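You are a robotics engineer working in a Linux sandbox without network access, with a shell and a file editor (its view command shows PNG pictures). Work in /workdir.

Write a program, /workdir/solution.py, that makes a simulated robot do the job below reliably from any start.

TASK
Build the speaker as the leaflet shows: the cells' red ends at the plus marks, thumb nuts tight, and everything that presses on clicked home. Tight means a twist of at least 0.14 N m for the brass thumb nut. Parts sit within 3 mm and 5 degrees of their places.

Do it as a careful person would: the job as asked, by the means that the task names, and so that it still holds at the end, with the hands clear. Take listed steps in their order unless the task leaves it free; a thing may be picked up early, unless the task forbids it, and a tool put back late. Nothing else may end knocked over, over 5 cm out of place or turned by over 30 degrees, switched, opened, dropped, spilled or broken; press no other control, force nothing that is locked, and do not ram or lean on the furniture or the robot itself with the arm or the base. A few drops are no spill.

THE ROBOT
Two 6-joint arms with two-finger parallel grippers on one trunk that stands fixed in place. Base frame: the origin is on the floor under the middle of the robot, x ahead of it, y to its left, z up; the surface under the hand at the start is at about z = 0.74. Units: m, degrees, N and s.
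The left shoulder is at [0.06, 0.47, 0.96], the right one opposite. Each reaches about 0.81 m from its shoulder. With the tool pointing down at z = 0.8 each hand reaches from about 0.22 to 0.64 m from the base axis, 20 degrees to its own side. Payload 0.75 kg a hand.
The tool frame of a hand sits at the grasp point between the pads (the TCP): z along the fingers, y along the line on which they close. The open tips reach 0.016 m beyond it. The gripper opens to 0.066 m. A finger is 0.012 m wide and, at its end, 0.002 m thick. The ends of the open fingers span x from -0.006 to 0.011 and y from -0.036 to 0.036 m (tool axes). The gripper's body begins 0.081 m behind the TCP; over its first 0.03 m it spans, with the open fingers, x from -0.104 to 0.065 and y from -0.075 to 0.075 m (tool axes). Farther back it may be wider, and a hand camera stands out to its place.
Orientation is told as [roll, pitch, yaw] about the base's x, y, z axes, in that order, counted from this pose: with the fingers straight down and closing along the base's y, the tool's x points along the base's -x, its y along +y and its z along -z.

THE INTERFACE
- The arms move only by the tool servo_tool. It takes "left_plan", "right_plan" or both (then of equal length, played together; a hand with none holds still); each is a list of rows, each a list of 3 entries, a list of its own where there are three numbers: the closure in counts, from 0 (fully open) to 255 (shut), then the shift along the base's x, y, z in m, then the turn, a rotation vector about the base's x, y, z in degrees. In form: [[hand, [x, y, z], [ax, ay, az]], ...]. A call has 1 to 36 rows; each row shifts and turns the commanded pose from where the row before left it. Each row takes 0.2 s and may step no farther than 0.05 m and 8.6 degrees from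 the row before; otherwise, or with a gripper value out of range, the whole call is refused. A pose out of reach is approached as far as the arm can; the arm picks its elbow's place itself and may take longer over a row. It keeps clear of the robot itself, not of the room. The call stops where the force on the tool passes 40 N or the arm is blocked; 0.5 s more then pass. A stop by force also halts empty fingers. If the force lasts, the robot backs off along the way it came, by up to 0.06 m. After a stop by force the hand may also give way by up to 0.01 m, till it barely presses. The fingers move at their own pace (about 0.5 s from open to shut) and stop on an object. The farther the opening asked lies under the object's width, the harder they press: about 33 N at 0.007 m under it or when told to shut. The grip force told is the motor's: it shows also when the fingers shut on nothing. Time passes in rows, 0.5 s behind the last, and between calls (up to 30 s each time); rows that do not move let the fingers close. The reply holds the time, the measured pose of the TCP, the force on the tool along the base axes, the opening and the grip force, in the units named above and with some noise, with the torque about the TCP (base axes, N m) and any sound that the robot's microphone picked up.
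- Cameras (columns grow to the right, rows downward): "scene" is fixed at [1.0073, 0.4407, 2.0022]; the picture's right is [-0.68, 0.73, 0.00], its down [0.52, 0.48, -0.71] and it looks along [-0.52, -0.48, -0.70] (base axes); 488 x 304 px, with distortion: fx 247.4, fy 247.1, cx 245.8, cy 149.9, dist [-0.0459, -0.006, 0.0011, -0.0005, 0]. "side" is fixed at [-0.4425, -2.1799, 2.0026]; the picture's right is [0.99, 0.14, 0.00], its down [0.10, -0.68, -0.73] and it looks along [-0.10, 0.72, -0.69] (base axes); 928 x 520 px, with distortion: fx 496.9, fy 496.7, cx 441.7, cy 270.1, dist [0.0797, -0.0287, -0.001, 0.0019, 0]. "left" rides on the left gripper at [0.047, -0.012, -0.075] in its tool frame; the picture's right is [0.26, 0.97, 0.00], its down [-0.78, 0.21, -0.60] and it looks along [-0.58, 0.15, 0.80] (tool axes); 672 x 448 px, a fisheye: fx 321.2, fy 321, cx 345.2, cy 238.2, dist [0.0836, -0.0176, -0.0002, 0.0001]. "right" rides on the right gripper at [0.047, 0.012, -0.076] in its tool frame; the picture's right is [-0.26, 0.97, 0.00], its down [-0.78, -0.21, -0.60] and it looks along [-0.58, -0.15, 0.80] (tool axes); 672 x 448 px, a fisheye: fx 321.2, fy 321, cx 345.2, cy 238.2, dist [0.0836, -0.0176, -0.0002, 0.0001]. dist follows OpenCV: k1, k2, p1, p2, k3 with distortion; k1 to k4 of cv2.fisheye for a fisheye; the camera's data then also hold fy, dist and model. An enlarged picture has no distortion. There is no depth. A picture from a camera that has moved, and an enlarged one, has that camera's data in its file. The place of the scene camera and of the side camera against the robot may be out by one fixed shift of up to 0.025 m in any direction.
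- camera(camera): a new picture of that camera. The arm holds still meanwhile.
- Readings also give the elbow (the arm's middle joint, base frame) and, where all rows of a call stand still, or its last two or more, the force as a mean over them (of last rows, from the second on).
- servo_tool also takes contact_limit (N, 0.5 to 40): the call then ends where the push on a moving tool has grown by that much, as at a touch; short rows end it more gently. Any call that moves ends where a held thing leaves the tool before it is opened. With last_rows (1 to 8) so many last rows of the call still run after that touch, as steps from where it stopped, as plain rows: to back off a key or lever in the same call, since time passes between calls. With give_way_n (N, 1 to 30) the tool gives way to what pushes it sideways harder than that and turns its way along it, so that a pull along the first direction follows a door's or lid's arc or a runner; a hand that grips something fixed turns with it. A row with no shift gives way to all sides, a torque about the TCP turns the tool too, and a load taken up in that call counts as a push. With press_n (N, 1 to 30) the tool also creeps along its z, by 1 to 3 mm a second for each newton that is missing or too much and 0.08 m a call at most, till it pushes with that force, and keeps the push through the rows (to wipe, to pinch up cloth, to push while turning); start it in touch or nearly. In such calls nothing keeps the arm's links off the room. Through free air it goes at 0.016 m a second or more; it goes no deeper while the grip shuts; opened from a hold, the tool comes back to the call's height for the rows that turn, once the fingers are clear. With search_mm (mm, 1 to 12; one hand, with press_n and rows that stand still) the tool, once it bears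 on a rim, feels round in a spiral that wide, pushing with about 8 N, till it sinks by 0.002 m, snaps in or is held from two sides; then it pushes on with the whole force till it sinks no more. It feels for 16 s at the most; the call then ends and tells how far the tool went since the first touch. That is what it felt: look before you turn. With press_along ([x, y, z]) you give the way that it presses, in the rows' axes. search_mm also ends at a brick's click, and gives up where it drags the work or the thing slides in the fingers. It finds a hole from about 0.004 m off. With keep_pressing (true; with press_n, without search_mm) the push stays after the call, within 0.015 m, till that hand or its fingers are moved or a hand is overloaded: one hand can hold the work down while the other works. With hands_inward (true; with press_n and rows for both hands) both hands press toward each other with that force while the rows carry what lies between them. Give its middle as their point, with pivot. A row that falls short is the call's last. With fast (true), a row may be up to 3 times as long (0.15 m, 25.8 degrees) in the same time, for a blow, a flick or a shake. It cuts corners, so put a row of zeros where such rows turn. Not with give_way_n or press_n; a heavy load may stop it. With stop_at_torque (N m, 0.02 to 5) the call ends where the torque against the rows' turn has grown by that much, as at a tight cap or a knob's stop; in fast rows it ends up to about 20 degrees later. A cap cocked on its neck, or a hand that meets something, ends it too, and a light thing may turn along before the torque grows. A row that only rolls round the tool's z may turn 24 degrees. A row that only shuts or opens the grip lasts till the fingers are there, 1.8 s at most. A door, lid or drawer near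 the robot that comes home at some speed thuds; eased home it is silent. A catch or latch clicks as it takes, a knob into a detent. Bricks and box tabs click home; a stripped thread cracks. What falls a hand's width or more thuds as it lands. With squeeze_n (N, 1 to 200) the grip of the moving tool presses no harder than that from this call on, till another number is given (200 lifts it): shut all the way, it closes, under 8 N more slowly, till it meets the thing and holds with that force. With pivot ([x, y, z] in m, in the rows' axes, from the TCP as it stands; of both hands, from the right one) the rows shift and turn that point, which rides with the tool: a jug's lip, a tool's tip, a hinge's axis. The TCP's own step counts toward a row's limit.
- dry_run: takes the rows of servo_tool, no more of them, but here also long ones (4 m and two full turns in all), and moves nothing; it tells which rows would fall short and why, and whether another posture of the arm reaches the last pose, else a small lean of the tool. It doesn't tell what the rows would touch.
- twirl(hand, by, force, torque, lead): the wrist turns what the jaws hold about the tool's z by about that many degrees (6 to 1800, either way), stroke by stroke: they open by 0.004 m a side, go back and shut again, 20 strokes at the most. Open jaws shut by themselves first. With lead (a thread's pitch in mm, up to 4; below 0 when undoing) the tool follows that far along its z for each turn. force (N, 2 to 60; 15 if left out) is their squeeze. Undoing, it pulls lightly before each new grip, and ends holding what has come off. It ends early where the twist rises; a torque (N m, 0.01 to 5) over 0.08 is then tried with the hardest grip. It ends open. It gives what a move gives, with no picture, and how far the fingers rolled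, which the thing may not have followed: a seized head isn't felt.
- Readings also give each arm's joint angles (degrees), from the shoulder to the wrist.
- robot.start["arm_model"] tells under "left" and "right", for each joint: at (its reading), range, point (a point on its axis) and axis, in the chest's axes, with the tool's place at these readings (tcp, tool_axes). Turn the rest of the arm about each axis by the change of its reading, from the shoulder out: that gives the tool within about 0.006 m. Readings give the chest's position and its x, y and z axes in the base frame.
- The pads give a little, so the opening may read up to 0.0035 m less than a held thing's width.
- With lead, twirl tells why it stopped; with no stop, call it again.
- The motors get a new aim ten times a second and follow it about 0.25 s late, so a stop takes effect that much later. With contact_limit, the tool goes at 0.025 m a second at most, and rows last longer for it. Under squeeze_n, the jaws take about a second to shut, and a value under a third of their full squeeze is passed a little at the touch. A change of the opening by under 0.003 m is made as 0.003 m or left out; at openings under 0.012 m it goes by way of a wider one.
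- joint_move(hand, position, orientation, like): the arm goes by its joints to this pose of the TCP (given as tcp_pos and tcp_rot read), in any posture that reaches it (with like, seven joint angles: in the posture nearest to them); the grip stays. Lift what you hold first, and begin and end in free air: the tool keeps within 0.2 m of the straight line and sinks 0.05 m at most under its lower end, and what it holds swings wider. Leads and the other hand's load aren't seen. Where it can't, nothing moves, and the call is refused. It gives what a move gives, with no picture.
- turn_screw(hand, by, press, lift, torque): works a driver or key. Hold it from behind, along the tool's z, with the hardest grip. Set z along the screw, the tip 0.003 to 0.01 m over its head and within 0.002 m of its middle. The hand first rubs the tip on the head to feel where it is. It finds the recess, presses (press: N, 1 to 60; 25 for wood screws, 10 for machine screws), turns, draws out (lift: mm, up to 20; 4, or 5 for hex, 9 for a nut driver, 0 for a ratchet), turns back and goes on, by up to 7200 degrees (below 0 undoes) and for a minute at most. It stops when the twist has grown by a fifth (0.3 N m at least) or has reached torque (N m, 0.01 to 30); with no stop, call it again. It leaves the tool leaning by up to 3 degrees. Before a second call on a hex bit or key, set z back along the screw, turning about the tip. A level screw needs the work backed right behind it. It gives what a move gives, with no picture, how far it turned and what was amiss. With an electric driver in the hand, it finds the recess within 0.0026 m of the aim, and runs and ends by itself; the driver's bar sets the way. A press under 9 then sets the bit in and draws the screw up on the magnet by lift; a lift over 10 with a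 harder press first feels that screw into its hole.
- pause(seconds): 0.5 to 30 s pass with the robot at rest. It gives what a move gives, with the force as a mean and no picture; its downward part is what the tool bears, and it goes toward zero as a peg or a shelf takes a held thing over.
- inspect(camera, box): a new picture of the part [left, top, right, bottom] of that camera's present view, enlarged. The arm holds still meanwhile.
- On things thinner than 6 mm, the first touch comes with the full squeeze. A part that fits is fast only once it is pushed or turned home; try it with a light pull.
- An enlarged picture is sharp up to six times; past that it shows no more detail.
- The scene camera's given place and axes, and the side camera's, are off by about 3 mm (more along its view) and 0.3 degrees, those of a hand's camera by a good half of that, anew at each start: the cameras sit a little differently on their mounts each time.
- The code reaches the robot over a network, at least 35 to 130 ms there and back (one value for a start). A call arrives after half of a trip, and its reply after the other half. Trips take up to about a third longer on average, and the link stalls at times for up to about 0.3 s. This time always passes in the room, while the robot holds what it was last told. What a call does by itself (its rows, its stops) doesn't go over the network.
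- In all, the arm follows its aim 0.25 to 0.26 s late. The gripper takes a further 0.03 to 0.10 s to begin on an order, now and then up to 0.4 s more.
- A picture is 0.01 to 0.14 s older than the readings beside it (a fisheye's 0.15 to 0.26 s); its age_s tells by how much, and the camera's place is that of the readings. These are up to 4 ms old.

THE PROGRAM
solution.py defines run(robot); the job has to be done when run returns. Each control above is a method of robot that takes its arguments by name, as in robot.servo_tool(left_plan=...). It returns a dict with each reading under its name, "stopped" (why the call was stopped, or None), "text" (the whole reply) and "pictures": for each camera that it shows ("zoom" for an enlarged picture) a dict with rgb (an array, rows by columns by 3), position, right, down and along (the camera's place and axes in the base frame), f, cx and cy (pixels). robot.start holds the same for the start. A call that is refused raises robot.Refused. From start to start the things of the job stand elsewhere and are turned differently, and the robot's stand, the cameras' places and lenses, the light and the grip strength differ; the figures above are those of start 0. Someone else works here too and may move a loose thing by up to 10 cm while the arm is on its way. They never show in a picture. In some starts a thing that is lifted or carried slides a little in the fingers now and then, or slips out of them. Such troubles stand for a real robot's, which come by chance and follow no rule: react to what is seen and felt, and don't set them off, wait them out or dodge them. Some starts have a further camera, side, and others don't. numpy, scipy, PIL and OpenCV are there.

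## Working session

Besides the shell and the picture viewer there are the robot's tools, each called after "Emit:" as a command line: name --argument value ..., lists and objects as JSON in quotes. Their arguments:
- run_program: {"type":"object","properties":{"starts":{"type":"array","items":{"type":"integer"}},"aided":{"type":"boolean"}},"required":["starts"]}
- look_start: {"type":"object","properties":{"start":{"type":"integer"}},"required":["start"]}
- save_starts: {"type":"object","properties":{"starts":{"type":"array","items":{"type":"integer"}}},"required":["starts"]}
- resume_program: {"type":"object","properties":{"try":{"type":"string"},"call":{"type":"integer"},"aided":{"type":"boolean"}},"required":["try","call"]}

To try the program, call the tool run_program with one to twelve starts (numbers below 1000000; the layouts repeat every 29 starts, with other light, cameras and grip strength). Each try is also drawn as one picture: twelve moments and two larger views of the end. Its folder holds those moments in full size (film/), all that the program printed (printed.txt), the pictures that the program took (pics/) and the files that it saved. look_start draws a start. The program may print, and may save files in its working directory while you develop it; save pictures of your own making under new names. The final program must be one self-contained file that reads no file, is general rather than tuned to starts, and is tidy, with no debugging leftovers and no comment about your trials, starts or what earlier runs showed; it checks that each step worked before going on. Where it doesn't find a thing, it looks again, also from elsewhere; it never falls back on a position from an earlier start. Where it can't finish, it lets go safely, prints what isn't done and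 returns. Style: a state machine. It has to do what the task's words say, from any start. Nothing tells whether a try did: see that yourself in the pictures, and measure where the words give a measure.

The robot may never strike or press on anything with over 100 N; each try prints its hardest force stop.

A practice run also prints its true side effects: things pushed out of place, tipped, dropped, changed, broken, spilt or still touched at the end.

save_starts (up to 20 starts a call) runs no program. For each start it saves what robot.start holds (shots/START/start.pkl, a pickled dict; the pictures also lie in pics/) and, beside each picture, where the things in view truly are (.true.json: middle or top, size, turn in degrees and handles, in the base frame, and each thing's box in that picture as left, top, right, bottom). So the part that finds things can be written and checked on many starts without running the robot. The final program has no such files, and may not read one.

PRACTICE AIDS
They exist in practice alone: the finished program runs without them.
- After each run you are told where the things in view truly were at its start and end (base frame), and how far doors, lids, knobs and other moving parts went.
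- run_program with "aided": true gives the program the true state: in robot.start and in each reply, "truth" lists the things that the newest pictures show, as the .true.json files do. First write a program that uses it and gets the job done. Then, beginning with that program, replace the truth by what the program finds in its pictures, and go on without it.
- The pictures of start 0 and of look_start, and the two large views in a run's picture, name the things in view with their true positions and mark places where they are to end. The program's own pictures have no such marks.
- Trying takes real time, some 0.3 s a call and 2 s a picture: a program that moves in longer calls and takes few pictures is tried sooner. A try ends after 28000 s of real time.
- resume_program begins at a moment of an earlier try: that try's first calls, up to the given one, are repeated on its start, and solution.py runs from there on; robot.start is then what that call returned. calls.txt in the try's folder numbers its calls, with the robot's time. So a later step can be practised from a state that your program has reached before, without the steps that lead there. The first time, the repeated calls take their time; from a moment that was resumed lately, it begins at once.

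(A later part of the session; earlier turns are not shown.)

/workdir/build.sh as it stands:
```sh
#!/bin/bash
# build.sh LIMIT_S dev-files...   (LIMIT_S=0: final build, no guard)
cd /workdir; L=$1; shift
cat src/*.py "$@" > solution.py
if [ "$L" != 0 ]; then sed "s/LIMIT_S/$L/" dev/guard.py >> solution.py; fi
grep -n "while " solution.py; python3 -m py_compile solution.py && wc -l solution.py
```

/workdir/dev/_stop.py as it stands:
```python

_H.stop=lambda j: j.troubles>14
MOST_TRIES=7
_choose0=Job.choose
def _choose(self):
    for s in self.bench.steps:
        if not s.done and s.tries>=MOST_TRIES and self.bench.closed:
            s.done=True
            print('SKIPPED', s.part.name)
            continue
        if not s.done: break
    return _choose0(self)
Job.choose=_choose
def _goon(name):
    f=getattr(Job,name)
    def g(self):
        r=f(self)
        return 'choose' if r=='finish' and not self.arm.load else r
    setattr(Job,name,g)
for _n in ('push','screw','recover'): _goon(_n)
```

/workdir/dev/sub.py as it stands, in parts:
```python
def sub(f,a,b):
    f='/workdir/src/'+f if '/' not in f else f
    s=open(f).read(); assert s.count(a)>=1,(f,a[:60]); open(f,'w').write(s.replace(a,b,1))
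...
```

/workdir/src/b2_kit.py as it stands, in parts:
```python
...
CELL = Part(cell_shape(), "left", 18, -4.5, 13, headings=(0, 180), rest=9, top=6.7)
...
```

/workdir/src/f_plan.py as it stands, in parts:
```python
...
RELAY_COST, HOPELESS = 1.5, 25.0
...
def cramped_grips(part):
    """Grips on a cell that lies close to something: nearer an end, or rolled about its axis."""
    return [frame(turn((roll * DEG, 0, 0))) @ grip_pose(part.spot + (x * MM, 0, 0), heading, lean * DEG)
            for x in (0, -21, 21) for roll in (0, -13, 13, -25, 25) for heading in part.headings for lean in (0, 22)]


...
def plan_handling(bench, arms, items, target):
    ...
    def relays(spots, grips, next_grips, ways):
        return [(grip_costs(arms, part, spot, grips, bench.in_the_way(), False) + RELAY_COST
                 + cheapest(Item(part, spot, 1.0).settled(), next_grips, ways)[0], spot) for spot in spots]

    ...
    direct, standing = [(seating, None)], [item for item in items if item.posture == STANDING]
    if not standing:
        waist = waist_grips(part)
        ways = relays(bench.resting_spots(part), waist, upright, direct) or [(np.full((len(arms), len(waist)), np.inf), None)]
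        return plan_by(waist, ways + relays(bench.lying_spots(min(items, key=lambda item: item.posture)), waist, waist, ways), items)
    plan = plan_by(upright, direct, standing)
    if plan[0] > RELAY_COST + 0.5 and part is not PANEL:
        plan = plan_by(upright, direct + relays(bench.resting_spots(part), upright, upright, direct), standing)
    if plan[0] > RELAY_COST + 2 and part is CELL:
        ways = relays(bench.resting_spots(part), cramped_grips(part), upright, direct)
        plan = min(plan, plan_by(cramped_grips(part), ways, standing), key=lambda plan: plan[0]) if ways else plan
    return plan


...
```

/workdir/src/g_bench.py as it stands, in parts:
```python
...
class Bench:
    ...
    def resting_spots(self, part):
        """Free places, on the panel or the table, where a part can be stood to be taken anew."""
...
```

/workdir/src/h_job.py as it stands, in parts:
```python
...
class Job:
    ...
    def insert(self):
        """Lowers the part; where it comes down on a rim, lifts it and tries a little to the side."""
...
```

```bash
cd /workdir && sed -n 296,312p src/h_job.py; cat src/g_bench.py
```

```text
        return "pick"

    def pick(self):
        """Comes closer to the part look by look, the last from just above it, and takes it."""
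        arm, item, part = self.arm, self.item, self.item.part
        arm.set_opening(jaw_width(part))
        depth = carry(item.pose, part.shape.corners)[:, 2].max() - carry(item.pose @ arm.grip, FINGER_POINTS)[:, 2].min() + 4 * MM
        across, close, tried = 5, False, item.tried
        for _ in range(4):
            before, item.tried = item.pose, [*tried, item.pose @ arm.grip]
            if close:
                self.hover_over(item.pose @ arm.grip, depth)
            else:
                arm.travel(self.peek_pose(part, item.pose @ arm.grip, max(HOVER, depth + 0.015)))
            view = self.eye.look(carry(item.pose, part.shape.corners + np.sign(part.shape.corners - part.shape.middle) * 0.015))
            seen = pinpoint(view, item.shape, item.pose, item.spread(across), self.bench.loose(item))
            if part in (BOARD, PANEL) and seen.score < 0.65:


# ---------------------------------------------------------------- the bench

PANEL_REGION, GRILLE_REGION, SHELL_REGION = (0.555, 0.275), (0.485, -0.345), (0.49, -0.02)
SURVEY_ANGLES = ((0.25, 45, 0), (0.22, -45, 12))
CLOSE_ANGLES = ((0.28, 0, 0), (0.15, 35, 0), (0.15, -35, 0))
FOUND, SURE = 0.55, 0.68
RISES_IN_SHELL = {CELL: 6 * MM, BOARD: 16 * MM, PANEL: 34 * MM}
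TILTED_STARTS = np.vstack([leeway(10, 0, 0, 9) * sign * np.eye(6)[k] for k in (0, 1, 5) for sign in (1, -1)])


class Item:
    """A loose part where it was last seen, the step that it is kept for, if any, and the tool poses tried on it."""

    def __init__(self, part, pose, score):
        self.part, self.pose, self.score = part, pose, score
        self.step, self.tried = None, []

    @property
    def posture(self):
        return int(self.pose[2, 2] < 0.7) + int(self.pose[2, 2] < -0.7) if self.part.topples else STANDING

    @property
    def shape(self):
        return self.part.postures[self.posture][0]

    @property
    def middle(self):
        return carry(self.pose, self.shape.middle)

    @property
    def floor(self):
        """The point under its middle on which it rests."""
        rest = self.shape.resting(np.arcsin(self.pose[2, 2])) if self.posture == LYING else self.part.postures[self.posture][1]
        return np.r_[self.middle[:2], self.pose[2, 3] - rest[2, 3]]

    @property
    def merit(self):
        """Its score, weighed against those of other postures: an underside has more edges that can fail to show."""
        return self.score + (0.0, -0.05, np.clip(2 * (self.score - 0.7), -0.05, 0.14))[self.posture]

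    def settled(self):
        """Itself, sunk onto its side if it was left nearly so."""
        if self.posture == LYING:
            place = frame(about_z(np.arctan2(-self.pose[1, 2], -self.pose[0, 2])), (*self.pose[:2, 3], self.floor[2]))
            self.pose = place @ self.part.postures[LYING][1]
        return self

    def spread(self, across):
        """How far it may lie from where it is believed to be."""
        if self.part is BOARD:
            return leeway(7, 5, across, 5)
        return leeway(*((2, 7) if self.posture == LYING else (1.2, 4)), across, 3)


def rocked(view, shape, seen, others):
    """Refits a flat part that may lean on something, tilting it this way and that as long as the fit gains."""
    for _ in range(4):
        if not 0.2 < seen.score < 0.8:
            break
        starts = [nudge(seen.pose, step) for step in TILTED_STARTS]
        best = max((view.fit(shape, start, covariance(shape, start, leeway(7, 5, 4, 8)), 8 * MM, others) for start in starts),
                   key=lambda sighting: sighting.score)
        if best.score < seen.score + 0.02:
            break
        seen = best
    return seen


def spot_parts(view, part, floor, extent, others, posture):
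    """All parts of a kind that rest in this posture round about a point of a level floor."""
    shape, place = part.postures[posture][0], shift(*floor) @ part.postures[posture][1]
    lying, flat, found = posture == LYING, part in (BOARD, PANEL), []
    turns = np.arange(0, 1 if part.round and not lying else 360, 4 if part is PANEL else 7 + 5 * lying) * DEG
    pitch = np.clip(shape.size.max() / 12, 1.5 * MM, 4 * MM)
    taller = [thing for thing in others if floor[2] < TRAY_Z + 5 * MM or thing[0].round_about == 2]
    for start in view.seek(shape, place, extent, turns, pitch, 7 if part is NUT or lying else 4, taller):
        prior = covariance(shape, start, leeway(7, 5, 4, 8) if flat else Item(part, start, 0.0).spread(4))
        seen = view.fit(shape, start, prior, 2 * pitch, others)
        if flat and not found:
            seen = rocked(view, shape, seen, others)
        if seen.score > FOUND and seen.shown > 0.45 and view.shows(carry(seen.pose, shape.middle)[None], others)[0]:
            found.append(Item(part, seen.pose, seen.score))
    return found


def other_posture(view, item, others, doubtful):
    """The item in another posture, if the view shows it clearly better so. An upturned part is easily taken for a
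    standing one; other postures are only tried where the sighting is doubtful and poor."""
    part = item.part
    postures = (STANDING, LYING, UPTURNED) if doubtful and item.score < 0.8 else (UPTURNED,)
    rivals = [rival for posture in postures for rival in spot_parts(view, part, item.floor, 0.8 * part.shape.size[:2], others, posture)
              if np.linalg.norm((rival.middle - item.middle)[:2]) < 0.9 * part.width and (doubtful or rival.score > 0.78)]
    best = max(rivals, key=lambda rival: rival.merit, default=item)
    return best if best.merit > item.merit + 0.05 and best.pose[:3, 2] @ item.pose[:3, 2] < 0.9 else None


class Bench:
    """What is known of the table: the shell, what is built into it, the trays and the loose parts."""

    def __init__(self):
        self.steps = leaflet()
        self.shell = None
        self.stock, self.gone, self.trays = [], [], {}
        self.table_edge = None

    @property
    def closed(self):
        return any(step.done for step in self.steps if step.part is PANEL)

    def built(self):
        return [(SHELL, self.shell)] + [(step.part.shape, self.shell @ step.seat) for step in self.steps if step.done]

    def loose(self, but=None):
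        return [(item.part.shape, item.pose) for item in self.stock if item is not but]

    def in_the_way(self, but=None):
        return self.loose(but) + self.built() + [(TRAY, tray) for tray in self.trays.values()]

    def lacking(self, part):
        """How many parts of a kind are still needed and not yet clearly seen."""
        return (sum(step.part is part and not step.done for step in self.steps)
                - sum(item.part is part and item.score > SURE for item in self.stock))

    def fit_for(self, step):
        return [item for item in self.stock if item.part is step.part and item.step in (None, step)]

    def assign_cells(self):
        """Each cell has its own holder: the one that it points along as it lies in the tray."""
        def way(item):
            return item.pose[:3, 0] @ self.trays["left"][:3, 1]

        cells = sorted((item for item in self.stock if item.part is CELL), key=way)
        if not any(item.step for item in cells):
            for item, step in zip(cells, self.steps[int(len(cells) == 1 and way(cells[0]) > 0):]):
                item.step = step

    def wanted(self, side):
        return list(dict.fromkeys(step.part for step in self.steps if not step.done and step.part.home == side))

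    def obstacles(self):
        """Points round all that stands on the table but the shell."""
        return np.vstack([footprint(TRAY, tray, 30) for tray in self.trays.values()]
                         + [footprint(shape, pose) for shape, pose in self.loose()])

    def enter(self, item):
        """Adds a loose part, unless a better sighting claims its place or enough of its kind are known."""
        def clash(other):
            if item.part is other.part:
                return np.linalg.norm((item.middle - other.middle)[:2]) < 0.8 * item.shape.size[:2].min()
            big, small = sorted((item, other), key=lambda entry: -entry.shape.size[0])
            place = frame(None, big.middle) if big.posture == LYING else big.pose
            return flat_distance(big.shape, place[None], small.middle[None, None])[0] < (-0.005 if big.part is BOARD else 0)

        rivals = [other for other in self.stock if clash(other)]
        if all(other.score * other.shape.size[0] ** 0.2 < item.score * item.shape.size[0] ** 0.2 for other in rivals):
            item.step, item.tried = next(((other.step, other.tried) for other in rivals if other.part is item.part), (None, []))
            self.stock = [other for other in self.stock if other not in rivals] + [item]
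        kind = sorted((other for other in self.stock if other.part is item.part), key=lambda other: -other.score)
        needed = sum(step.part is item.part and not step.done for step in self.steps)
        self.stock = [other for other in self.stock if other not in kind[needed:]]

    def strike(self, item):
        """Forgets a part that was not where it seemed to be, and trusts that place less from now on."""
        self.stock = [other for other in self.stock if other is not item]
        self.gone.append(item)

    def take_in(self, view, centre, extent, parts, posture=STANDING, on_speaker=False):
        """Enters the parts of these kinds that show in a patch of the view: beside the speaker, or in and on it."""
        for part in parts:
            rise = ((PANEL_TOP - 4) * MM if self.closed else RISES_IN_SHELL[part]) if on_speaker else 0.0
            for item in spot_parts(view, part, (*centre[:2], TRAY_Z - 2 * MM * (posture != STANDING) + rise), extent, self.built(), posture):
                doubts = sum(other.part is part and np.linalg.norm(other.middle - item.middle) < 0.015 for other in self.gone)
                doubts += np.linalg.norm(item.middle - self.trays[part.home][:3, 3]) > 0.31 and not on_speaker
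                item.score *= 0.8 ** (doubts + 0.4 * (posture != STANDING))
                on_table = self.table_edge is None or item.middle[0] > self.table_edge + 4 * MM
                if item.score > 0.5 and on_table and self.over_speaker(item.middle) == on_speaker and not self.built_in(item):
                    self.enter(item)

    def over_speaker(self, point, margin=0.0):
        return flat_distance(SHELL, self.shell[None], point[None, None])[0] < margin

    def built_in(self, item):
        """Whether what seems to be a loose part is one that has been fitted already."""
        return any(flat_distance(shape, pose[None], item.middle[None, None])[0] < 0.4 * item.shape.size.min()
                   for shape, pose in self.built() if shape is item.part.shape or shape.round_about == 2)

    def patches(self):
        """The middles of the patches of table where loose parts may lie, and the arm that sees each best."""
        left, right = self.trays["left"], self.trays["right"]
        middle = (left[:3, 3] + right[:3, 3]) / 2
        near = [("left", carry(left, (-0.06, 0, 0))), ("left", middle + (-0.08, 0.03, 0)), ("left", middle + (0.08, 0.03, 0)),
                ("right", carry(right, (-0.07, 0, 0))), ("right", carry(right, (0.07, 0, 0))),
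                ("right", middle + (-0.08, -0.1, 0)), ("right", middle + (0.08, -0.1, 0))]
        far = [(side, carry(self.trays[side], (x, y * sign, 0))) for side, sign in (("left", 1), ("right", -1))
               for x, y in ((0.1, 0), (-0.1, 0.17), (0.08, 0.17), (-0.17, 0), (0.22, 0))]
        return near, far

    def sight_speaker(self, view, across, near=None):
        """Fits the shell, or the panel once that is on; gives the sighting as one of the shell."""
        seat = shift(z=PANEL_SEAT * MM * self.closed)
        shape = PANEL.shape if self.closed else SHELL
        others = [thing for thing in self.built()[1:] if thing[0] is not shape]
        pivot = None if near is None else frame(None, near)
        seen = pinpoint(view, shape, self.shell @ seat, leeway(0.6, 0.4 + across / 5, across, 3), others, pivot)
        seen.pose = seen.pose @ inverse(seat)
        return seen

    def faces_right_way(self, view, pose):
        """The shell looks alike when turned round but for two pins: above 0 if they are where this pose has them."""
        spread = leeway(0.1, 0.1, 0.3, 0.3)
        scores = [view.fit(PINS, guess, spread, 0.5 * MM).agreement for guess in (pose, pose @ frame(about_z(np.pi)))]
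        return scores[0] - scores[1]

    def find_table_edge(self, view):
        """The table's near edge: the first line across the view, nearer than the trays, where its colour ends."""
        limit = min(footprint(TRAY, tray)[:, 0].min() for tray in self.trays.values()) - 0.012
        middle = (self.trays["left"][1, 3] + self.trays["right"][1, 3]) / 2
        xs = limit - np.arange(0, 0.12, 0.001)
        grid = np.stack(np.meshgrid(xs, middle + np.arange(-0.1, 0.2, 0.004), [TABLE_Z], indexing="ij"), -1)[:, :, 0]
        seen = view.shows(grid.reshape(-1, 3), self.built()).reshape(grid.shape[:2])
        colours = view.sample(view.image, view.project(grid))
        both = seen[5:] & seen[:-5]
        changed = np.linalg.norm(colours[5:] - colours[:-5], axis=2) > 0.12 * np.linalg.norm(colours[:-5], axis=2)
        lines = np.flatnonzero((changed & both).sum(1) > np.maximum(0.75 * both.sum(1), 15))
        self.table_edge = xs[lines[0] + 5] if len(lines) else limit

    def best_place(self, left, right):
        """Where on the free table the shell is easiest to work on."""
        middle = (self.trays["left"][1, 3] + self.trays["right"][1, 3]) / 2
        grid = np.meshgrid(max(self.table_edge, 0.22) + np.arange(0.058, 0.16, 0.006), middle + np.arange(-0.08, 0.081, 0.006),
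                           np.arange(-120, -59, 5) * DEG)
        poses = flat_poses(*np.array(grid).reshape(3, -1))
        room = flat_distance(SHELL, poses, self.obstacles())
        cost = shell_trouble(poses, left, right, self.table_edge) + 10 * np.maximum(0.008 - room, 0)
        return poses[np.argmin(cost + 0.01 * np.abs(poses[:, 0, 0]))]

    def free_floor(self, part, ys, yaws):
        """Free places on the table and in the trays, and how much room there is round each."""
        spots = flat_poses(*np.array(np.meshgrid(self.table_edge + np.arange(0.04, 0.4, 0.02), ys, yaws)).reshape(3, -1))
        room = flat_distance(part.shape, spots, np.vstack([self.obstacles(), footprint(SHELL, self.shell, 27)]))
        inside = [(np.abs(carry(inverse(pose), spots[:, :3, 3])[:, :2]) < shape.size[:2] / 2).all(1)
                  for shape, pose in [(SHELL, self.shell)] + [(TRAY, tray) for tray in self.trays.values()]]
        spots[inside[1] | inside[2], 2, 3] = TRAY_Z
        free = (room > 0.018) & ~inside[0] & (spots[:, 0, 3] > self.table_edge + part.shape.size[0] / 2 + 0.02)
        return spots[free], room[free]

    def resting_spots(self, part):
        """Free places, on the panel or the table, where a part can be stood to be taken anew."""
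        spots = []
        if self.closed and part.shape.size[0] < 0.025:
            spots = [self.shell @ shift(x * MM, y * MM, PANEL_TOP * MM) for x in (-85, -42, 0, 42, 85) for y in (-41, 41)]
            taken = np.vstack([footprint(shape, pose) for shape, pose in self.built()[5:] + self.loose()] + [np.zeros(3)])
            spots = [spot for spot in spots if flat_distance(part.shape, spot[None], taken)[0] > 3 * MM]
        floor = self.free_floor(part, np.arange(-0.16, 0.161, 0.04), np.arange(0, 1 if part.round else 360, 90) * DEG)[0]
        spots += sorted(floor, key=lambda spot: spot[0, 3] + abs(spot[1, 3]))[:8 if part.round else 24]
        if part.round:
            spots += self.roomy_spots(part)
        return [spot @ shift(z=-part.shape.corners[:, 2].min()) for spot in spots]

    def roomy_spots(self, part):
        """A few of the freest places in and near the part's tray."""
        home, chosen = self.trays[part.home][:3, 3] - (0.06, 0, 0), []
        spots, room = self.free_floor(part, home[1] + np.arange(-0.1, 0.101, 0.025), [0.0])
        for spot in spots[np.argsort(0.15 * np.linalg.norm(spots[:, :3, 3] - home, axis=1) - np.minimum(room, 0.05))]:
            if all(np.linalg.norm((spot - other)[:2, 3]) > 0.055 for other in chosen):
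                chosen.append(spot)
        return chosen[:4]

    def lying_spots(self, item):
        """Places where a toppled part can be laid down, pointing any way. The hand cannot lean far enough to lay
        an upturned one quite flat."""
        part = item.part
        rest = part.shape.resting(-15 * DEG) if item.posture == UPTURNED else part.postures[LYING][1]
        return [spot @ frame(about_z(yaw * DEG)) @ shift(part.waist) @ rest for spot in self.roomy_spots(part) for yaw in range(0, 360, 30)]
```

```bash
cd /workdir && cat dev/harness.py dev/guard.py dev/mkinject.py dev/flow.sh; cat /tmp/t18.py; cat /tmp/t15.py
```

```text
# ================= development harness (not part of the final program)
import pickle as _pk, io as _io, os as _os, time as _tm, traceback as _tb, base64 as _b64, zlib as _zl
np.set_printoptions(precision=2, suppress=True, linewidth=200)
_NAMED = {k: v for k, v in list(globals().items()) if isinstance(v, (Part, Shape))}
_NAMED.update({k + '.shape': v.shape for k, v in list(_NAMED.items()) if isinstance(v, Part)})
_NAMED.update({k + n: v.postures[i][0] for k, v in list(_NAMED.items()) if isinstance(v, Part) and v.topples for i, n in ((1, '.side_shape'), (2, '.sole_shape'))})
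_IDS = {id(v): k for k, v in _NAMED.items()}
class _H: calls = 0; robot = None; job = None; log = None; views = []; truth = {}; stop = None; pics = 0; t0 = _tm.time(); time = 0
class _P(_pk.Pickler):
    def persistent_id(self, o):
        if o is _H.robot and o is not None: return 'robot'
        return _IDS.get(id(o))
    def reducer_override(self, o):
        if isinstance(o, type) and o.__name__ in ('Job', 'Arm', 'Eye', 'Bench', 'Item', 'Step', 'Sighting', 'Shape'): return (_pk.loads, (_pk.dumps(None),)) if 0 else NotImplemented
        return NotImplemented
def _flat(o, memo):
    if o is _H.robot and o is not None: return ('@', 'robot')
    if id(o) in _IDS: return ('@', _IDS[id(o)])
    if type(o).__name__ in ('Job', 'Arm', 'Eye', 'Bench', 'Item', 'Step', 'Sighting'):
        if id(o) not in memo:
            memo[id(o)] = None
            memo[id(o)] = (type(o).__name__, {k: _flat({a: b for a, b in v.items() if a not in ('pictures', 'truth')} if k == 'reply' else v, memo) for k, v in o.__dict__.items()})
        return ('#', id(o))
    if isinstance(o, dict): return ('d', [(_flat(k, memo), _flat(v, memo)) for k, v in o.items()])
    if isinstance(o, (list, tuple, set)): return (type(o).__name__[0], [_flat(v, memo) for v in o])
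    return ('v', o)
def _unflat(data, robot):
    root, memo = data
    objs = {k: globals()[n].__new__(globals()[n]) for k, (n, _) in memo.items()}
    def u(x):
        t, v = x
        if t == '@': return robot if v == 'robot' else _NAMED[v]
        if t == '#': return objs[v]
        if t == 'd': return {u(a): u(b) for a, b in v}
        if t in 'lts': return {'l': list, 't': tuple, 's': set}[t](u(a) for a in v)
        return v
    for k, (_, d) in memo.items(): objs[k].__dict__.update({a: u(b) for a, b in d.items()})
    for o in objs.values():
        for n, a, d in (('Item', 'step', None), ('Item', 'tried', []), ('Step', 'pushes', 0), ('Job', 'spots', [o.spot] if type(o).__name__ == 'Job' and getattr(o, 'spot', None) is not None else [])):
            if type(o).__name__ == n and a not in o.__dict__: setattr(o, a, d)
    return u(root)
def say(*a):
    if _H.log: print(*a, file=_H.log, flush=True)
def _pp(P): return '(%.1f %.1f %.1f | %.1f %.1f %.1f)' % (*(P[:3, 3] / MM), P[0, 2] / DEG, P[1, 2] / DEG, yaw_of(P) / DEG)
class _Robot:
    def __init__(self, r): self._r = r; self.start = r.start; self.Refused = r.Refused
    def __getattr__(self, name):
        f = getattr(self._r, name)
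        def call(**kw):
            try: r = f(**kw)
            finally: _H.calls += 1
            _H.time = r.get('time', _H.time)
            if 'truth' in r: _H.truth = r['truth']
            if name in ('inspect', 'camera'): _H.pics += 1; return r
            side = kw.get('hand') or ('left' if 'left_plan' in kw else 'right')
            rows = kw.get(side + '_plan') or []
            extra = ' / '.join(l for l in r['text'].split('\n') if not l.startswith(('time', 'left_', 'right_', 'chest', 'truth', 'stops so far')) and 'joints allow' not in l)[:600]
            say('  %d t%.0f %s %s n%d d%s %s-> p%s F%s T%s o%.1f g%.0f %s' % (_H.calls, _H.time, name[:5], side[0], len(rows), np.round(np.sum([x[1] for x in rows], 0) / MM, 1) if rows else '',
                {k: v for k, v in kw.items() if 'plan' not in k and k != 'hand'} or '', np.round(np.array(r[side + '_tcp_pos']) / MM, 1), np.array(r[side + '_force']), np.array(r[side + '_torque']), r[side + '_opening'] / MM, r[side + '_grasp_force'], extra))
            return r
        return call
_move0 = Arm.move
def _move(self, *goals, **k):
    r = _move0(self, *goals, **k)
    if _H.job and _H.job.state in ('insert', 'pick', 'push', 'screw', 'set_down'): say('      e', np.round(gap(self.pose, goals[-1])[3:] / MM, 1), 'q', np.round(self.joints / DEG, 2), 'sl', np.round(self.slack / DEG, 2))
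    return r
Arm.move = _move
_look0 = Eye.look
def _look(self, points):
    v = _look0(self, points); v.rec = dict(n=len(_H.views), call=_H.calls, state=_H.job.state, side=self.arm.side, camera=v.camera, f=v.focal, c=v.centre, opening=self.arm.opening, tool=self.arm.pose, joints=self.arm.joints.copy(), fits=[], truth=_H.truth,
        jpg=cv2.imencode('.jpg', v.rgb[:, :, ::-1], [cv2.IMWRITE_JPEG_QUALITY, 95, cv2.IMWRITE_JPEG_SAMPLING_FACTOR, cv2.IMWRITE_JPEG_SAMPLING_FACTOR_444])[1])
    _H.views.append(v.rec); say(' view', v.rec['n'], self.arm.side, 'call', _H.calls, _pp(self.arm.pose)); return v
Eye.look = _look
def _rec(view, shape, seen, guess=None, tag='', others=()):
    if not hasattr(view, 'rec'): return
    names = lambda things: [(_IDS[id(s)], p) for s, p in things if id(s) in _IDS]
    view.rec['fits'].append(dict(shape=_IDS.get(id(shape)), pose=seen.pose.copy(), score=seen.score, guess=guess, others=names([*view.covers, *others])))
    say('   %s %s s%.2f' % (tag, shape.name, seen.score), *(['a%.2f sh%.2f t%.2f' % (seen.agreement, seen.shown, seen.tone)] if isinstance(seen, Sighting) else []), _pp(seen.pose), '' if guess is None else 'd' + str(gap(seen.pose, guess) / np.repeat([DEG, MM], 3)))
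_pin0, _dis0, _spot0 = pinpoint, discover, spot_parts
def pinpoint(view, shape, guess, spread, others=(), *a, **k):
    s = _pin0(view, shape, guess, spread, others, *a, **k); _rec(view, shape, s, guess, 'pin', others); return s
def discover(view, shape, *a, **k):
    f = _dis0(view, shape, *a, **k)
    for s in f[:2]: _rec(view, shape, s, None, 'dis')
    return f
def spot_parts(view, part, *a, **k):
    f = _spot0(view, part, *a, **k)
    for s in f: _rec(view, s.shape, s, None, 'spot' + ('', ' lying', ' upturned')[s.posture])
    return f
_cal0 = Eye.calibrate
def _cal(self):
    r = _cal0(self); say('   cal', self.arm.side, self.arm.errors / DEG, self.mount_turn / DEG, 'mount', (self.mount - self.given_mount)[:3, 3] / MM, [_pp(p) for p in r.values()][-2:]); return r
Eye.calibrate = _cal
_adv0 = Job.advance
def _adv(self):
    st = self.state; k = self.bench.steps.index(self.step) if self.step else -1
    memo = {}; _pk.dump((_flat(self, memo), memo), open('snap_%04d_%s.pkl' % (_H.calls, st), 'wb'))
    say('STATE', st, 'call', _H.calls, 'step', k, self.step and self.step.part.name, self.arm.side, 't%.0f real%.0f' % (_H.time, _tm.time() - _H.t0))
    if _H.stop and _H.stop(self): self.state = 'finish'; return
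    _adv0(self)
    if st in ('take_stock', 'search', 'survey'):
        say(' shell', _pp(self.bench.shell) if self.bench.shell is not None else None, 'edge', self.bench.table_edge, 'trays', [_pp(p) for p in self.bench.trays.values()])
        for i in self.bench.stock: say('  stock', i.part.name, '%.2f' % i.score, _pp(i.pose))
    if st == 'choose' and self.state == 'pick': say(' plan', self.arm.side, 'lean %.0f' % (np.arccos(min(1, -self.arm.grip[2, 2])) / DEG), 'spot', _pp(self.spots[0]) if self.spots else None)
Job.advance = _adv
_print0 = print
def print(*a, **k):
    if 'file' not in k: say('!!', *a)
    _print0(*a, **k)
RESUME = None
def run(robot):
    _H.log = open('log.txt', 'w'); _H.robot = robot = _Robot(robot)
    try:
        if RESUME:
            _H.calls = RESUME[0]; _H.job = job = _unflat(_pk.loads(_zl.decompress(_b64.b64decode(RESUME[1]))), robot)
            if 'patch_job' in globals(): patch_job(job)
        else: _H.job = job = Job(robot)
        job.run()
    except Exception: print(_tb.format_exc()[-900:])
    finally: _pk.dump(_H.views, open('views.pkl', 'wb')); print('calls', _H.calls, 'pics', _H.pics, 'sim %.0f real %.0f' % (_H.time, _tm.time() - _H.t0))


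import faulthandler as _fh, sys as _sys
_run_inner = run
def run(robot):
    _fh.dump_traceback_later(LIMIT_S, exit=True, file=_sys.__stderr__)
    try: _run_inner(robot)
    finally: _fh.cancel_dump_traceback_later()
# mkinject.py "{start: {step: fraction}}" [noscrew]  -> dev/_inject.py : test of the recovery by opening the fingers on the way
import sys,pickle,numpy as np
plan=eval(sys.argv[1]); rows=[]
for s,p in plan.items():
    st=pickle.load(open(f'/workdir/shots/{s}/start.pkl','rb'))
    rows.append((s,[round(float(x),4) for x in (*st['left_tcp_pos'],*st['right_tcp_pos'],*st['pictures']['scene']['position'])],p))
open('/workdir/dev/_inject.py','w').write('''
_DROPS=%r
_H.slip=None; _H.drops=None; _H.searches={}
_place1=Job.place
def _place(self):
    if _H.drops is None:
        st=self.robot.start; key=np.r_[st['left_tcp_pos'],st['right_tcp_pos'],st['pictures']['scene']['position']]
        d,s,p=min((np.abs(key-k).max(),s,p) for s,k,p in _DROPS); _H.drops=dict(p) if d<0.003 else {}; say('DROPS',s,d,_H.drops)
    _H.slip=_H.drops.pop(self.bench.steps.index(self.step),None)
    return _place1(self)
Job.place=_place
_send1=Arm.send
def _send(self,steps,rests,**o):
    if _H.slip is not None and len(steps)>2 and self.load:
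        n=max(1,min(int(len(steps)*_H.slip),len(steps)-2,32)); _H.slip=None
        wide=int(np.clip(255*(1-(self.load.width+0.006)/OPEN_WIDTH),0,255))
        rows=[[255 if k<n else wide,s[3:].tolist(),(s[:3]/DEG).tolist()] for k,s in enumerate(list(steps[:n+2])+[np.zeros(6)])]
        self.take(self.robot.servo_tool(**{self.side+'_plan':rows})); _send1(self,[],3)
        self.reply['stopped']='TEST DROP'; return False
    return _send1(self,steps,rests,**o)
Arm.send=_send
_search1=Job.search
def _search(self):
    k=self.bench.steps.index(self.step); n=_H.searches[k]=_H.searches.get(k,0)+1
    if n>3: self.step.tries=99; return 'choose'
    return _search1(self)
Job.search=_search
'''%rows+('''
def _screw(self):
    self.step.fast=True; return 'check'
Job.screw=_screw
''' if len(sys.argv)>2 else ''))
#!/bin/bash
for s in "$@"; do echo "== $s"; grep -E "^STATE|^!!" /workdir/runs/$s/log.txt | awk '/^!!/{printf " [%s]", substr($0,4,46); next} {if($6!=p){printf "\n %s:%s@%s", $6,$7,$4; p=$6}; printf " %s", $2}' | sed 's/ pick place insert press check choose$/ ok/; s/ pick place insert press check screw check choose$/ ok/' | grep -v "[0-9] ok$" | cut -c1-${W:-520}; done
import sys,glob,time,re; sys.path.insert(0,'/workdir/dev')
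from vw import *
print=_print0
n=same=0
for run in sys.argv[1:]:
    L=open(f'/workdir/runs/{run}/log.txt').read().split('\n')
    for i,l in enumerate(L):
        if l.startswith(' plan '):
            w=L[i+1].split(); 
            if w[0]!='STATE': continue
            job=snap(run,'%04d_pick'%int(w[3])); b=job.bench; st=job.step
            items=b.fit_for(st); items=[x for x in items if x.score>SURE] or items
            cost,grip,arm,spots,item=plan_handling(b,[job.left,job.right],items,b.shell@st.seat); n+=1
            new=' plan %s lean %.0f spot %s'%(arm.side,np.arccos(min(1,-grip[2,2]))/DEG,_pp(spots[0]) if spots else None)
            if new!=l or cost>5: print(run,w[5],w[6],'cost %.1f'%cost,l[5:50],'->',new[5:50])
print(n)
import sys,glob,time,re; sys.path.insert(0,'/workdir/dev')
from vw import *
print=_print0
def snaps(run,step,state='choose'):
    out=[]
    for l in open(f'/workdir/runs/{run}/log.txt'):
        w=l.split()
        if l.startswith('STATE pick') and w[5]==str(step): out.append('%04d_pick'%int(w[3]))
    return out
def show(job,n=4):
    b=job.bench; st=job.step
    for k in range(n):
        t0=time.time(); cost,grip,arm,spots,item=plan_handling(b,[job.left,job.right],b.fit_for(st),b.shell@st.seat)
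        pose=best_spin(arm,st.part,item.pose,grip,b.in_the_way(item),True,item.tried)[1]; tool=pose@grip
        print('   cost %.1f'%cost,arm.side,'item',_pp(item.pose)[:20],'grip',_pp(grip),'heading %.0f'%(heading_of(tool)/DEG),'room %.1f'%(clearance(tool[None],jaw_width(st.part),b.in_the_way(item))[0]/MM),len(spots),_pp(spots[0]) if spots else '','%.1fs'%(time.time()-t0))
        item.tried.append(tool)
for run,step,k in (('034_start77',1,1),('034_start44',1,2),('034_start46',7,0),('034_start42',5,1),('034_start37',13,3)):
    print(run,step); show(snap(run,snaps(run,step)[k]))
for run,step in (('034_start37',7),('034_start46',4),('034_start34',15),('034_start34',14),('034_start34',12),('034_start34',8)):
    job=snap(run,snaps(run,step)[0]); it=job.item; job.bench.stock=[i for i in job.bench.stock if i is it or i.part is not it.part]
    it.pose=shift(*it.floor)@it.part.postures[UPTURNED][1]; print('upturned',run,it.part.name)
    for k in range(3):
        cost,grip,arm,spots,item=plan_handling(job.bench,[job.left,job.right],[it],job.bench.shell@job.step.seat)
        pose=best_spin(arm,it.part,it.pose,grip,job.bench.in_the_way(it),True)[1]; t=pose@grip
        s=''
        if spots:
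            it.pose=best_spin(arm,it.part,spots[0],grip,job.bench.in_the_way(it),False)[1]; u=it.pose@grip; s='-> posture %d lean %.0f %s'%(it.posture,np.arccos(-u[2,2])/DEG,_pp(u))
        print('   cost %.1f'%cost,arm.side,'lean %.0f'%(np.arccos(-t[2,2])/DEG),_pp(t),s)
        if not spots: break
```

```bash
cd /workdir && python3 - <<'E'
import sys; sys.path.insert(0,'dev')
from sub import sub
sub('src/f_plan.py','''    if plan[0] > RELAY_COST + 2 and part is CELL:
        ways = relays(bench.resting_spots(part), cramped_grips(part), upright, direct)
''','''    if plan[0] > RELAY_COST + 3.5 and part is CELL:
        ways = relays(bench.resting_spots(part), cramped_grips(part), upright, direct)
''')
E
sed -i 's/^MOST_TRIES=7/MOST_TRIES=11/' dev/_stop.py
./build.sh 3100 dev/harness.py dev/_stop.py; (timeout 300 python3 /tmp/t18.py 032_start50 034_start16 032_start40 034_start6 2>&1 | tail; timeout 200 python3 /tmp/t15.py 2>&1 | head -14)
```

```text
2271 solution.py
034_start16 13 tweeter cost 9.0  right lean 70 spot (249.4 -76.4 791.0 | 0.1  ->  right lean 70 spot (331.4 -77.8 790.9 | 0.1 
034_start16 13 tweeter cost 7.1  right lean 70 spot (331.0 -36.1 789.9 | 0.0  ->  right lean 70 spot (331.0 -36.1 789.9 | 0.0 
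88
```

```bash
cd /workdir && cat src/c_arm.py; sed -n '/^def leaflet/,$p' src/b2_kit.py
```

```text
# ---------------------------------------------------------------- arms

OPEN_WIDTH = 0.066
TRAVEL_Z = TABLE_Z + 0.135
PLAY = np.array([0.15, 0.66, 0.25, 0.15, 0.14, 0.06]) * DEG
STIFFNESS = np.array([65.0, 245, 290, 40, 75, 10])
TOUCH_FORCE = 8.0
SHORT_WAY = 0.1
TURNING_JOINTS = [0, 1, 3, 4, 5, 6]
BENDING_JOINTS = [1, 2, 4]
SOUNDS = ("snap", "click", "thud", "crack")


def tool_pose(point, heading, lean=0.0):
    """Fingers down, closing across the heading, and leaning so that they point along it."""
    return frame(about_z(heading) @ turn((0, -lean, 0)) @ TOOL_DOWN, point)


def heading_of(poses):
    return np.arctan2(-poses[..., 1, 0] - poses[..., 0, 1], poses[..., 1, 1] - poses[..., 0, 0])


def camera_pose(picture):
    axes = np.array([picture["right"], picture["down"], picture["along"]], float).T
    return frame(Rotation.from_matrix(axes).as_matrix(), picture["position"])


class Arm:
    """One arm. Poses are true ones: the joint readings plus the errors that its camera has shown them to have."""

    def __init__(self, robot, side):
        self.robot, self.side = robot, side
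        model, chest = robot.start["arm_model"][side], np.round(robot.start["chest position"], 3)
        self.model_angles = np.array(model["at"])[TURNING_JOINTS] * DEG
        self.axes = unit(np.array(model["axis"])[TURNING_JOINTS])
        self.pivots = np.array(model["point"])[TURNING_JOINTS] + chest
        self.model_tool = frame(Rotation.from_matrix(np.array(model["tool_axes"]).T).as_matrix(), model["tcp"] + chest)
        self.shoulder, elbow, wrist = self.pivots[BENDING_JOINTS]
        self.upper_arm, self.forearm = np.linalg.norm(elbow - self.shoulder), np.linalg.norm(wrist - elbow)
        self.hand_length = np.linalg.norm(self.model_tool[:3, 3] - wrist)
        self.errors = np.zeros(9)
        self.slack, self.excess = np.zeros(6), np.zeros(6)
        self.closure = 0
        self.heard = set()
        self.partner = self.load = self.grip = None
        self.roll_axis = -UP
        self.take(robot.start)

    def forward(self, angles):
        """The tool's pose at these joint angles, and how it turns and shifts with each."""
        link, axes, pivots = np.eye(4), [], []
        for axis, pivot, angle in zip(self.axes, self.pivots, angles - self.model_angles):
            axes.append(link[:3, :3] @ axis)
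            pivots.append(carry(link, pivot))
            rotation = turn(axis * angle)
            link = link @ frame(rotation, pivot - rotation @ pivot)
        pose, axes = link @ self.model_tool, np.array(axes)
        return pose, np.vstack([axes.T, np.cross(axes, pose[:3, 3] - np.array(pivots)).T])

    def solve(self, pose, angles=None):
        """Joint angles for a pose, elbow up."""
        if angles is None:
            bearing = self.bearing(self.wrist_of(pose))
            senses = np.sign(self.axes[:, 2])
            angles = np.array([senses[0] * bearing, 0.4, 1.4, 0.0, 1.3, senses[5] * wrap(heading_of(pose) - bearing)])
        for _ in range(40):
            reached, jacobian = self.forward(angles)
            step = np.linalg.solve(jacobian.T @ jacobian + 1e-6 * np.eye(6), jacobian.T @ gap(pose, reached))
            angles = angles + step * min(1.0, 0.3 / max(np.abs(step).max(), 1e-9))
            angles[2] = max(angles[2], 4 * DEG)
            if np.abs(step).max() < 1e-6:
                break
        return angles

    def amiss(self, angles, errors=None):
        """True minus read joint angles: an offset each, and a droop that grows with the tool's leverage."""
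        errors = self.errors if errors is None else errors
        droop = np.zeros(6)
        droop[BENDING_JOINTS] = -errors[6:] * self.forward(angles)[1][5, BENDING_JOINTS]
        return errors[:6] + droop

    def wrist_of(self, poses):
        return poses[..., :3, 3] - self.hand_length * poses[..., :3, 2]

    def bearing(self, points):
        return np.arctan2(points[..., 1] - self.shoulder[1], points[..., 0] - self.shoulder[0])

    def spare_reach(self, poses):
        return self.upper_arm + self.forearm - np.linalg.norm(self.wrist_of(poses) - self.shoulder, axis=-1)

    def strain(self, poses):
        """0 for easy poses, 1 and more for those that are too far, too near, or too straight or twisted at the wrist."""
        wrist = self.wrist_of(poses)
        out = wrist - self.shoulder
        distance, bearing = np.linalg.norm(out, axis=-1), self.bearing(wrist)
        cosine = (self.forearm ** 2 + distance ** 2 - self.upper_arm ** 2) / (2 * self.forearm * distance)
        slope = np.arcsin(out[..., 2] / distance) - np.arccos(np.clip(cosine, -1, 1))
        forearm = np.stack([np.cos(slope) * np.cos(bearing), np.cos(slope) * np.sin(bearing), np.sin(slope)], -1)
        bend = np.arccos(np.clip((forearm * poses[..., :3, 2]).sum(-1), -1, 1)) / DEG
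        twist = np.abs(wrap(heading_of(poses) - bearing)) / DEG
        aside = np.stack([-np.sin(bearing), np.cos(bearing), 0 * bearing], -1)
        roll = np.abs(np.arctan2(*((way * poses[..., :3, 2]).sum(-1) for way in (aside, np.cross(aside, forearm))))) / DEG
        terms = [(0.035 - self.spare_reach(poses)) / 0.027, (32 - bend) / 14, (bend - 100) / 18, (twist - 100) / 50, (roll - 70) / 35,
                 (0.25 - np.hypot(out[..., 0], out[..., 1])) / 0.07, (0.24 - np.hypot(wrist[..., 0], wrist[..., 1])) / 0.07]
        return np.maximum(np.max(terms, axis=0), 0)

    def take(self, reply):
        self.reply = reply
        rotation = Rotation.from_euler("xyz", reply[self.side + "_tcp_rot"], degrees=True).as_matrix()
        read = frame(rotation @ TOOL_DOWN, reply[self.side + "_tcp_pos"])
        angles = np.array(reply[self.side + "_joint angles"])[TURNING_JOINTS] * DEG
        pose, jacobian = self.forward(angles)
        weight = np.array([1, 1, 1, 400, 400, 400.0])
        self.joints = angles + np.linalg.solve(jacobian.T @ (jacobian * weight[:, None]) + np.eye(6),
                                               jacobian.T @ (weight * gap(read, pose)))
        self.opening = reply[self.side + "_opening"]
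        self.lift = reply[self.side + "_force"][2]
        self.torque = -pose[:3, 2] @ reply[self.side + "_torque"]
        self.heard |= {sound for sound in SOUNDS if sound in reply["text"].lower()}

    @property
    def pose(self):
        return self.forward(self.joints + self.amiss(self.joints))[0]

    def send(self, steps, rests, **options):
        """Plays these steps (turn, shift) and some still rows; tells whether nothing stopped them."""
        rows = [[self.closure, step[3:].tolist(), (step[:3] / DEG).tolist()] for step in [*steps, *np.zeros((rests, 6))]]
        for first in range(0, len(rows), 36):
            self.take(self.robot.servo_tool(**{self.side + "_plan": rows[first:first + 36]}, **options))
            self.partner.take(self.reply)
            if self.reply["stopped"]:
                self.roll_axis = self.forward(self.joints)[0][:3, 2]
                return False
        for step in steps:
            self.roll_axis = turn(step[:3]) @ self.roll_axis
        return True

    def wrist_way(self, start, end):
        return self.wrist_of(self.forward(end)[0]) - self.wrist_of(self.forward(start)[0])

    def between(self, start, end, share):
        """The pose part way from one set of joint angles to another. On a long way the wrist goes straight;
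        on a short one the joints turn evenly, so that none turns back."""
        angles, way = start + share * (end - start), self.wrist_way(start, end)
        return shift(*(share * way - self.wrist_way(start, angles)) * (np.linalg.norm(way) > SHORT_WAY)) @ self.forward(angles)[0]

    def steps_between(self, start, end, pace):
        length = np.linalg.norm((self.forward(end)[0] - self.forward(start)[0])[:3, 3])
        fewest = int(max(length / pace, np.abs(end - start)[3:].max() / (12 * DEG))) + 1
        for count in range(fewest, 4 * fewest + 30):
            poses = [self.between(start, end, share) for share in np.linspace(0, 1, count + 1)]
            steps = np.array([gap(b, a) for a, b in zip(poses, poses[1:])])
            if np.linalg.norm(steps[:, :3], axis=1).max() < 8 * DEG and np.linalg.norm(steps[:, 3:], axis=1).max() < 0.045:
                return steps
        raise Trouble("no smooth way to a pose")

    def move(self, *goals, pace=0.035, rests=1, **options):
        """Moves through poses. Each joint is sent past its place by the play that its friction leaves."""
        before = self.joints
        places = [before] + [angles - self.amiss(angles - self.amiss(angles)) for angles in map(self.solve, goals)]
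        length = np.linalg.norm(self.wrist_way(*places[-2:]))
        if length > SHORT_WAY:
            places.insert(-1, self.solve(self.between(*places[-2:], 1 - 0.7 * SHORT_WAY / length), places[-1]))
        start = aim = before + self.slack
        steps = []
        for place, wanted in zip(places, places[1:]):
            way = np.clip((wanted - place) / (0.08 * DEG), -1, 1)
            steps += list(self.steps_between(aim, wanted + way * PLAY, pace))
            aim = wanted + way * PLAY
        free = self.send(steps, rests, **options)
        moved = (np.abs(self.joints - before) > 0.1 * DEG) & (np.abs(aim - start) > 0.1 * DEG)
        self.slack = np.clip(aim - self.joints, -PLAY, PLAY) if free else np.zeros(6)
        self.slack += 0.6 * moved * free * (np.sign(way) * PLAY - self.slack)
        self.excess = (aim - self.joints - self.slack) * free
        return free

    def miss(self, goal):
        """How far the tool is from a pose, in m and in radians."""
        step = gap(goal, self.pose)
        return np.linalg.norm(step[3:]), np.linalg.norm(step[:3])

    def within_reach(self, pose):
        out = self.wrist_of(pose) - self.shoulder
        return shift(*-unit(out * (1, 1, 0)) * 1.1 * max(0.0, 0.012 - self.spare_reach(pose))) @ pose

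    def travel(self, goal, rests=3):
        """Goes up, over and down to a pose."""
        here = self.pose
        way = []
        if np.linalg.norm((goal - here)[:2, 3]) > 0.03 or self.miss(goal)[1] > 12 * DEG:
            way = [self.within_reach(shift(z=TRAVEL_Z - pose[2, 3]) @ pose) for pose in (here, goal) if pose[2, 3] < TRAVEL_Z - 0.005]
        if goal[2, 3] < TRAVEL_Z - 0.005 and way:
            self.require(self.move(*way, rests=0), way[-1], 0.03)
            way = []
        self.require(self.move(*way, goal, rests=rests), goal, 0.03)
        if self.miss(goal)[0] > 0.012:
            self.require(self.move(goal, rests=rests), goal, 0.012)

    def require(self, free, goal, tolerance):
        if not free:
            raise Trouble(f"the {self.side} arm was stopped: {self.reply['stopped']}")
        if self.miss(goal)[0] > tolerance:
            raise Trouble(f"the {self.side} arm falls short of a pose")

    def glide(self, goal, stride=0.004):
        """Goes straight down to a pose in short strides, each making good the error of the last, unless something
        holds it up. It tells how much of the way is left."""
        load, idle = np.zeros(6), 0
        for _ in range(int(abs(self.pose[2, 3] - goal[2, 3]) / stride) + 8):
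            left = self.pose[2, 3] - goal[2, 3]
            if left < 0.5 * MM:
                break
            if not self.move(shift(z=left - stride if left > 1.3 * stride else 0.0) @ goal):
                return left
            idle = idle + 1 if left - (self.pose[2, 3] - goal[2, 3]) < 0.7 * MM else 0
            load = load * (idle > 0) + self.excess
            if self.lift > TOUCH_FORCE or idle == 3:
                self.slack += load
                break
        return self.pose[2, 3] - goal[2, 3]

    def settle(self, goal, tolerance, tries=5):
        """Corrects the tool's place sideways till it is within the tolerance."""
        for _ in range(tries):
            step = gap(goal, self.pose)
            if np.hypot(*step[3:5]) < tolerance and np.linalg.norm(step[:3]) < 1.0 * DEG:
                return True
            level = min(self.pose[2, 3] - 0.3 * MM, goal[2, 3] + 1 * MM)
            self.require(self.move(shift(z=max(level - goal[2, 3], -2 * MM)) @ goal), goal, np.inf)
        return False

    def set_opening(self, width):
        self.closure = int(np.clip(round(255 * (1 - width / OPEN_WIDTH)), 0, 255))
        self.send([], 3)

    def bear_down(self, force, step=np.zeros(6), rests=2):
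        """Sends the soft joints so far past their places that the tool pushes straight down with this force,
        as it makes a step (turn, shift). A force of 0 takes all load off."""
        jacobian = self.forward(self.joints)[1]
        lead = -force * jacobian[5] / STIFFNESS
        aim = self.joints + lead + np.clip(2 * lead, -PLAY, PLAY) + np.linalg.solve(jacobian, step)
        free = self.send(self.steps_between(self.joints + self.slack, aim, 0.006), rests)
        self.slack = (aim - self.joints) * free
        return free

    def find_roll_axis(self):
        """Commands a whole pose anew, so that the axis of the commanded tool is known exactly."""
        pose = self.forward(self.joints + self.slack)[0]
        angles = Rotation.from_matrix(pose[:3, :3] @ TOOL_DOWN).as_euler("xyz", degrees=True)
        self.take(self.robot.joint_move(hand=self.side, position=pose[:3, 3].tolist(), orientation=angles.tolist(),
                                        like=list(self.reply[self.side + "_joint angles"])))
        self.roll_axis, self.slack = pose[:3, 2], np.zeros(6)

    @property
    def twist(self):
        """How far the last joint has turned the hand, counter-clockwise from above."""
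        return np.sign(self.axes[5, 2]) * self.joints[5]

    def roll(self, angle, stride=23 * DEG, rests=0, **options):
        """Turns the last joint alone, clockwise from above; tells whether nothing stopped it."""
        count = int(abs(angle) / stride) + 1
        return self.send([np.r_[self.roll_axis * angle / count, 0, 0, 0]] * count, rests, **options)
def leaflet():
    return ([Step(CELL, 0, 17.5, 19), Step(CELL, 0, -17.5, 19, 180), Step(BOARD, 0, 0, BOARD_SEAT), Step(PANEL, 0, 0, PANEL_SEAT)]
            + [Step(NUT, x, y, PANEL_TOP, peg=STUD) for x, y in STUD_PLACES]
            + [Step(DRIVER, x, 0, PANEL_TOP - 27.8) for x in (-68, 68)]
            + [Step(GRILLE, x, 0, PANEL_TOP, peg=FLANGE) for x in (-68, 68)]
            + [Step(TWEETER, x, 0, PANEL_TOP - 8.3) for x in (-114, 114)]
            + [Step(KNOB, 0, 16, STEM_SHOULDER, peg=SHAFT)]
            + [Step(cap, x, -20, STEM_SHOULDER, peg=STEM) for cap, x in ((GREEN_CAP, -24), (WHITE_CAP, 0), (ORANGE_CAP, 24))])
```

```bash
cd /workdir && python3 dev/mkinject.py "{3:{0:.5,4:.5,6:.3},10:{1:.3,5:.7,9:.4},34:{2:.3,7:.5,15:.5},37:{0:.3,7:.4,4:.2},42:{2:.5,5:.5,9:.9},44:{1:.6,6:.6,14:.5},46:{4:.9,5:.3,12:.5},52:{0:.9,4:.6,8:.4},59:{0:.7,6:.6,7:.8},62:{3:.95,5:.4,16:.4},68:{2:.8,4:.4,8:.7},77:{1:.5,7:.3,6:.8}}" noscrew && sed -i 's/^_H.stop=.*/_H.stop=lambda j: j.troubles>14 or _tm.time()-_H.t0>2750/' dev/_stop.py && ./build.sh 3100 dev/harness.py dev/_stop.py dev/_inject.py && rm -rf /tmp/src_035 && cp -r src /tmp/src_035 && for r in runs/034_*; do tail -1 $r/printed.txt; done
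```

```text
2302 solution.py
calls 1012 pics 186 sim 1376 real 2117
calls 1022 pics 173 sim 1439 real 2184
calls 1289 pics 186 sim 1659 real 2677
calls 625 pics 139 sim 884 real 1082
calls 246 pics 68 sim 418 real 530
calls 1021 pics 190 sim 1396 real 2185
calls 1005 pics 160 sim 1309 real 1942
calls 1087 pics 226 sim 1502 real 2206
calls 907 pics 140 sim 1174 real 1758
calls 364 pics 100 sim 729 real 947
calls 982 pics 160 sim 1242 real 1966
calls 204 pics 56 sim 338 real 467
```

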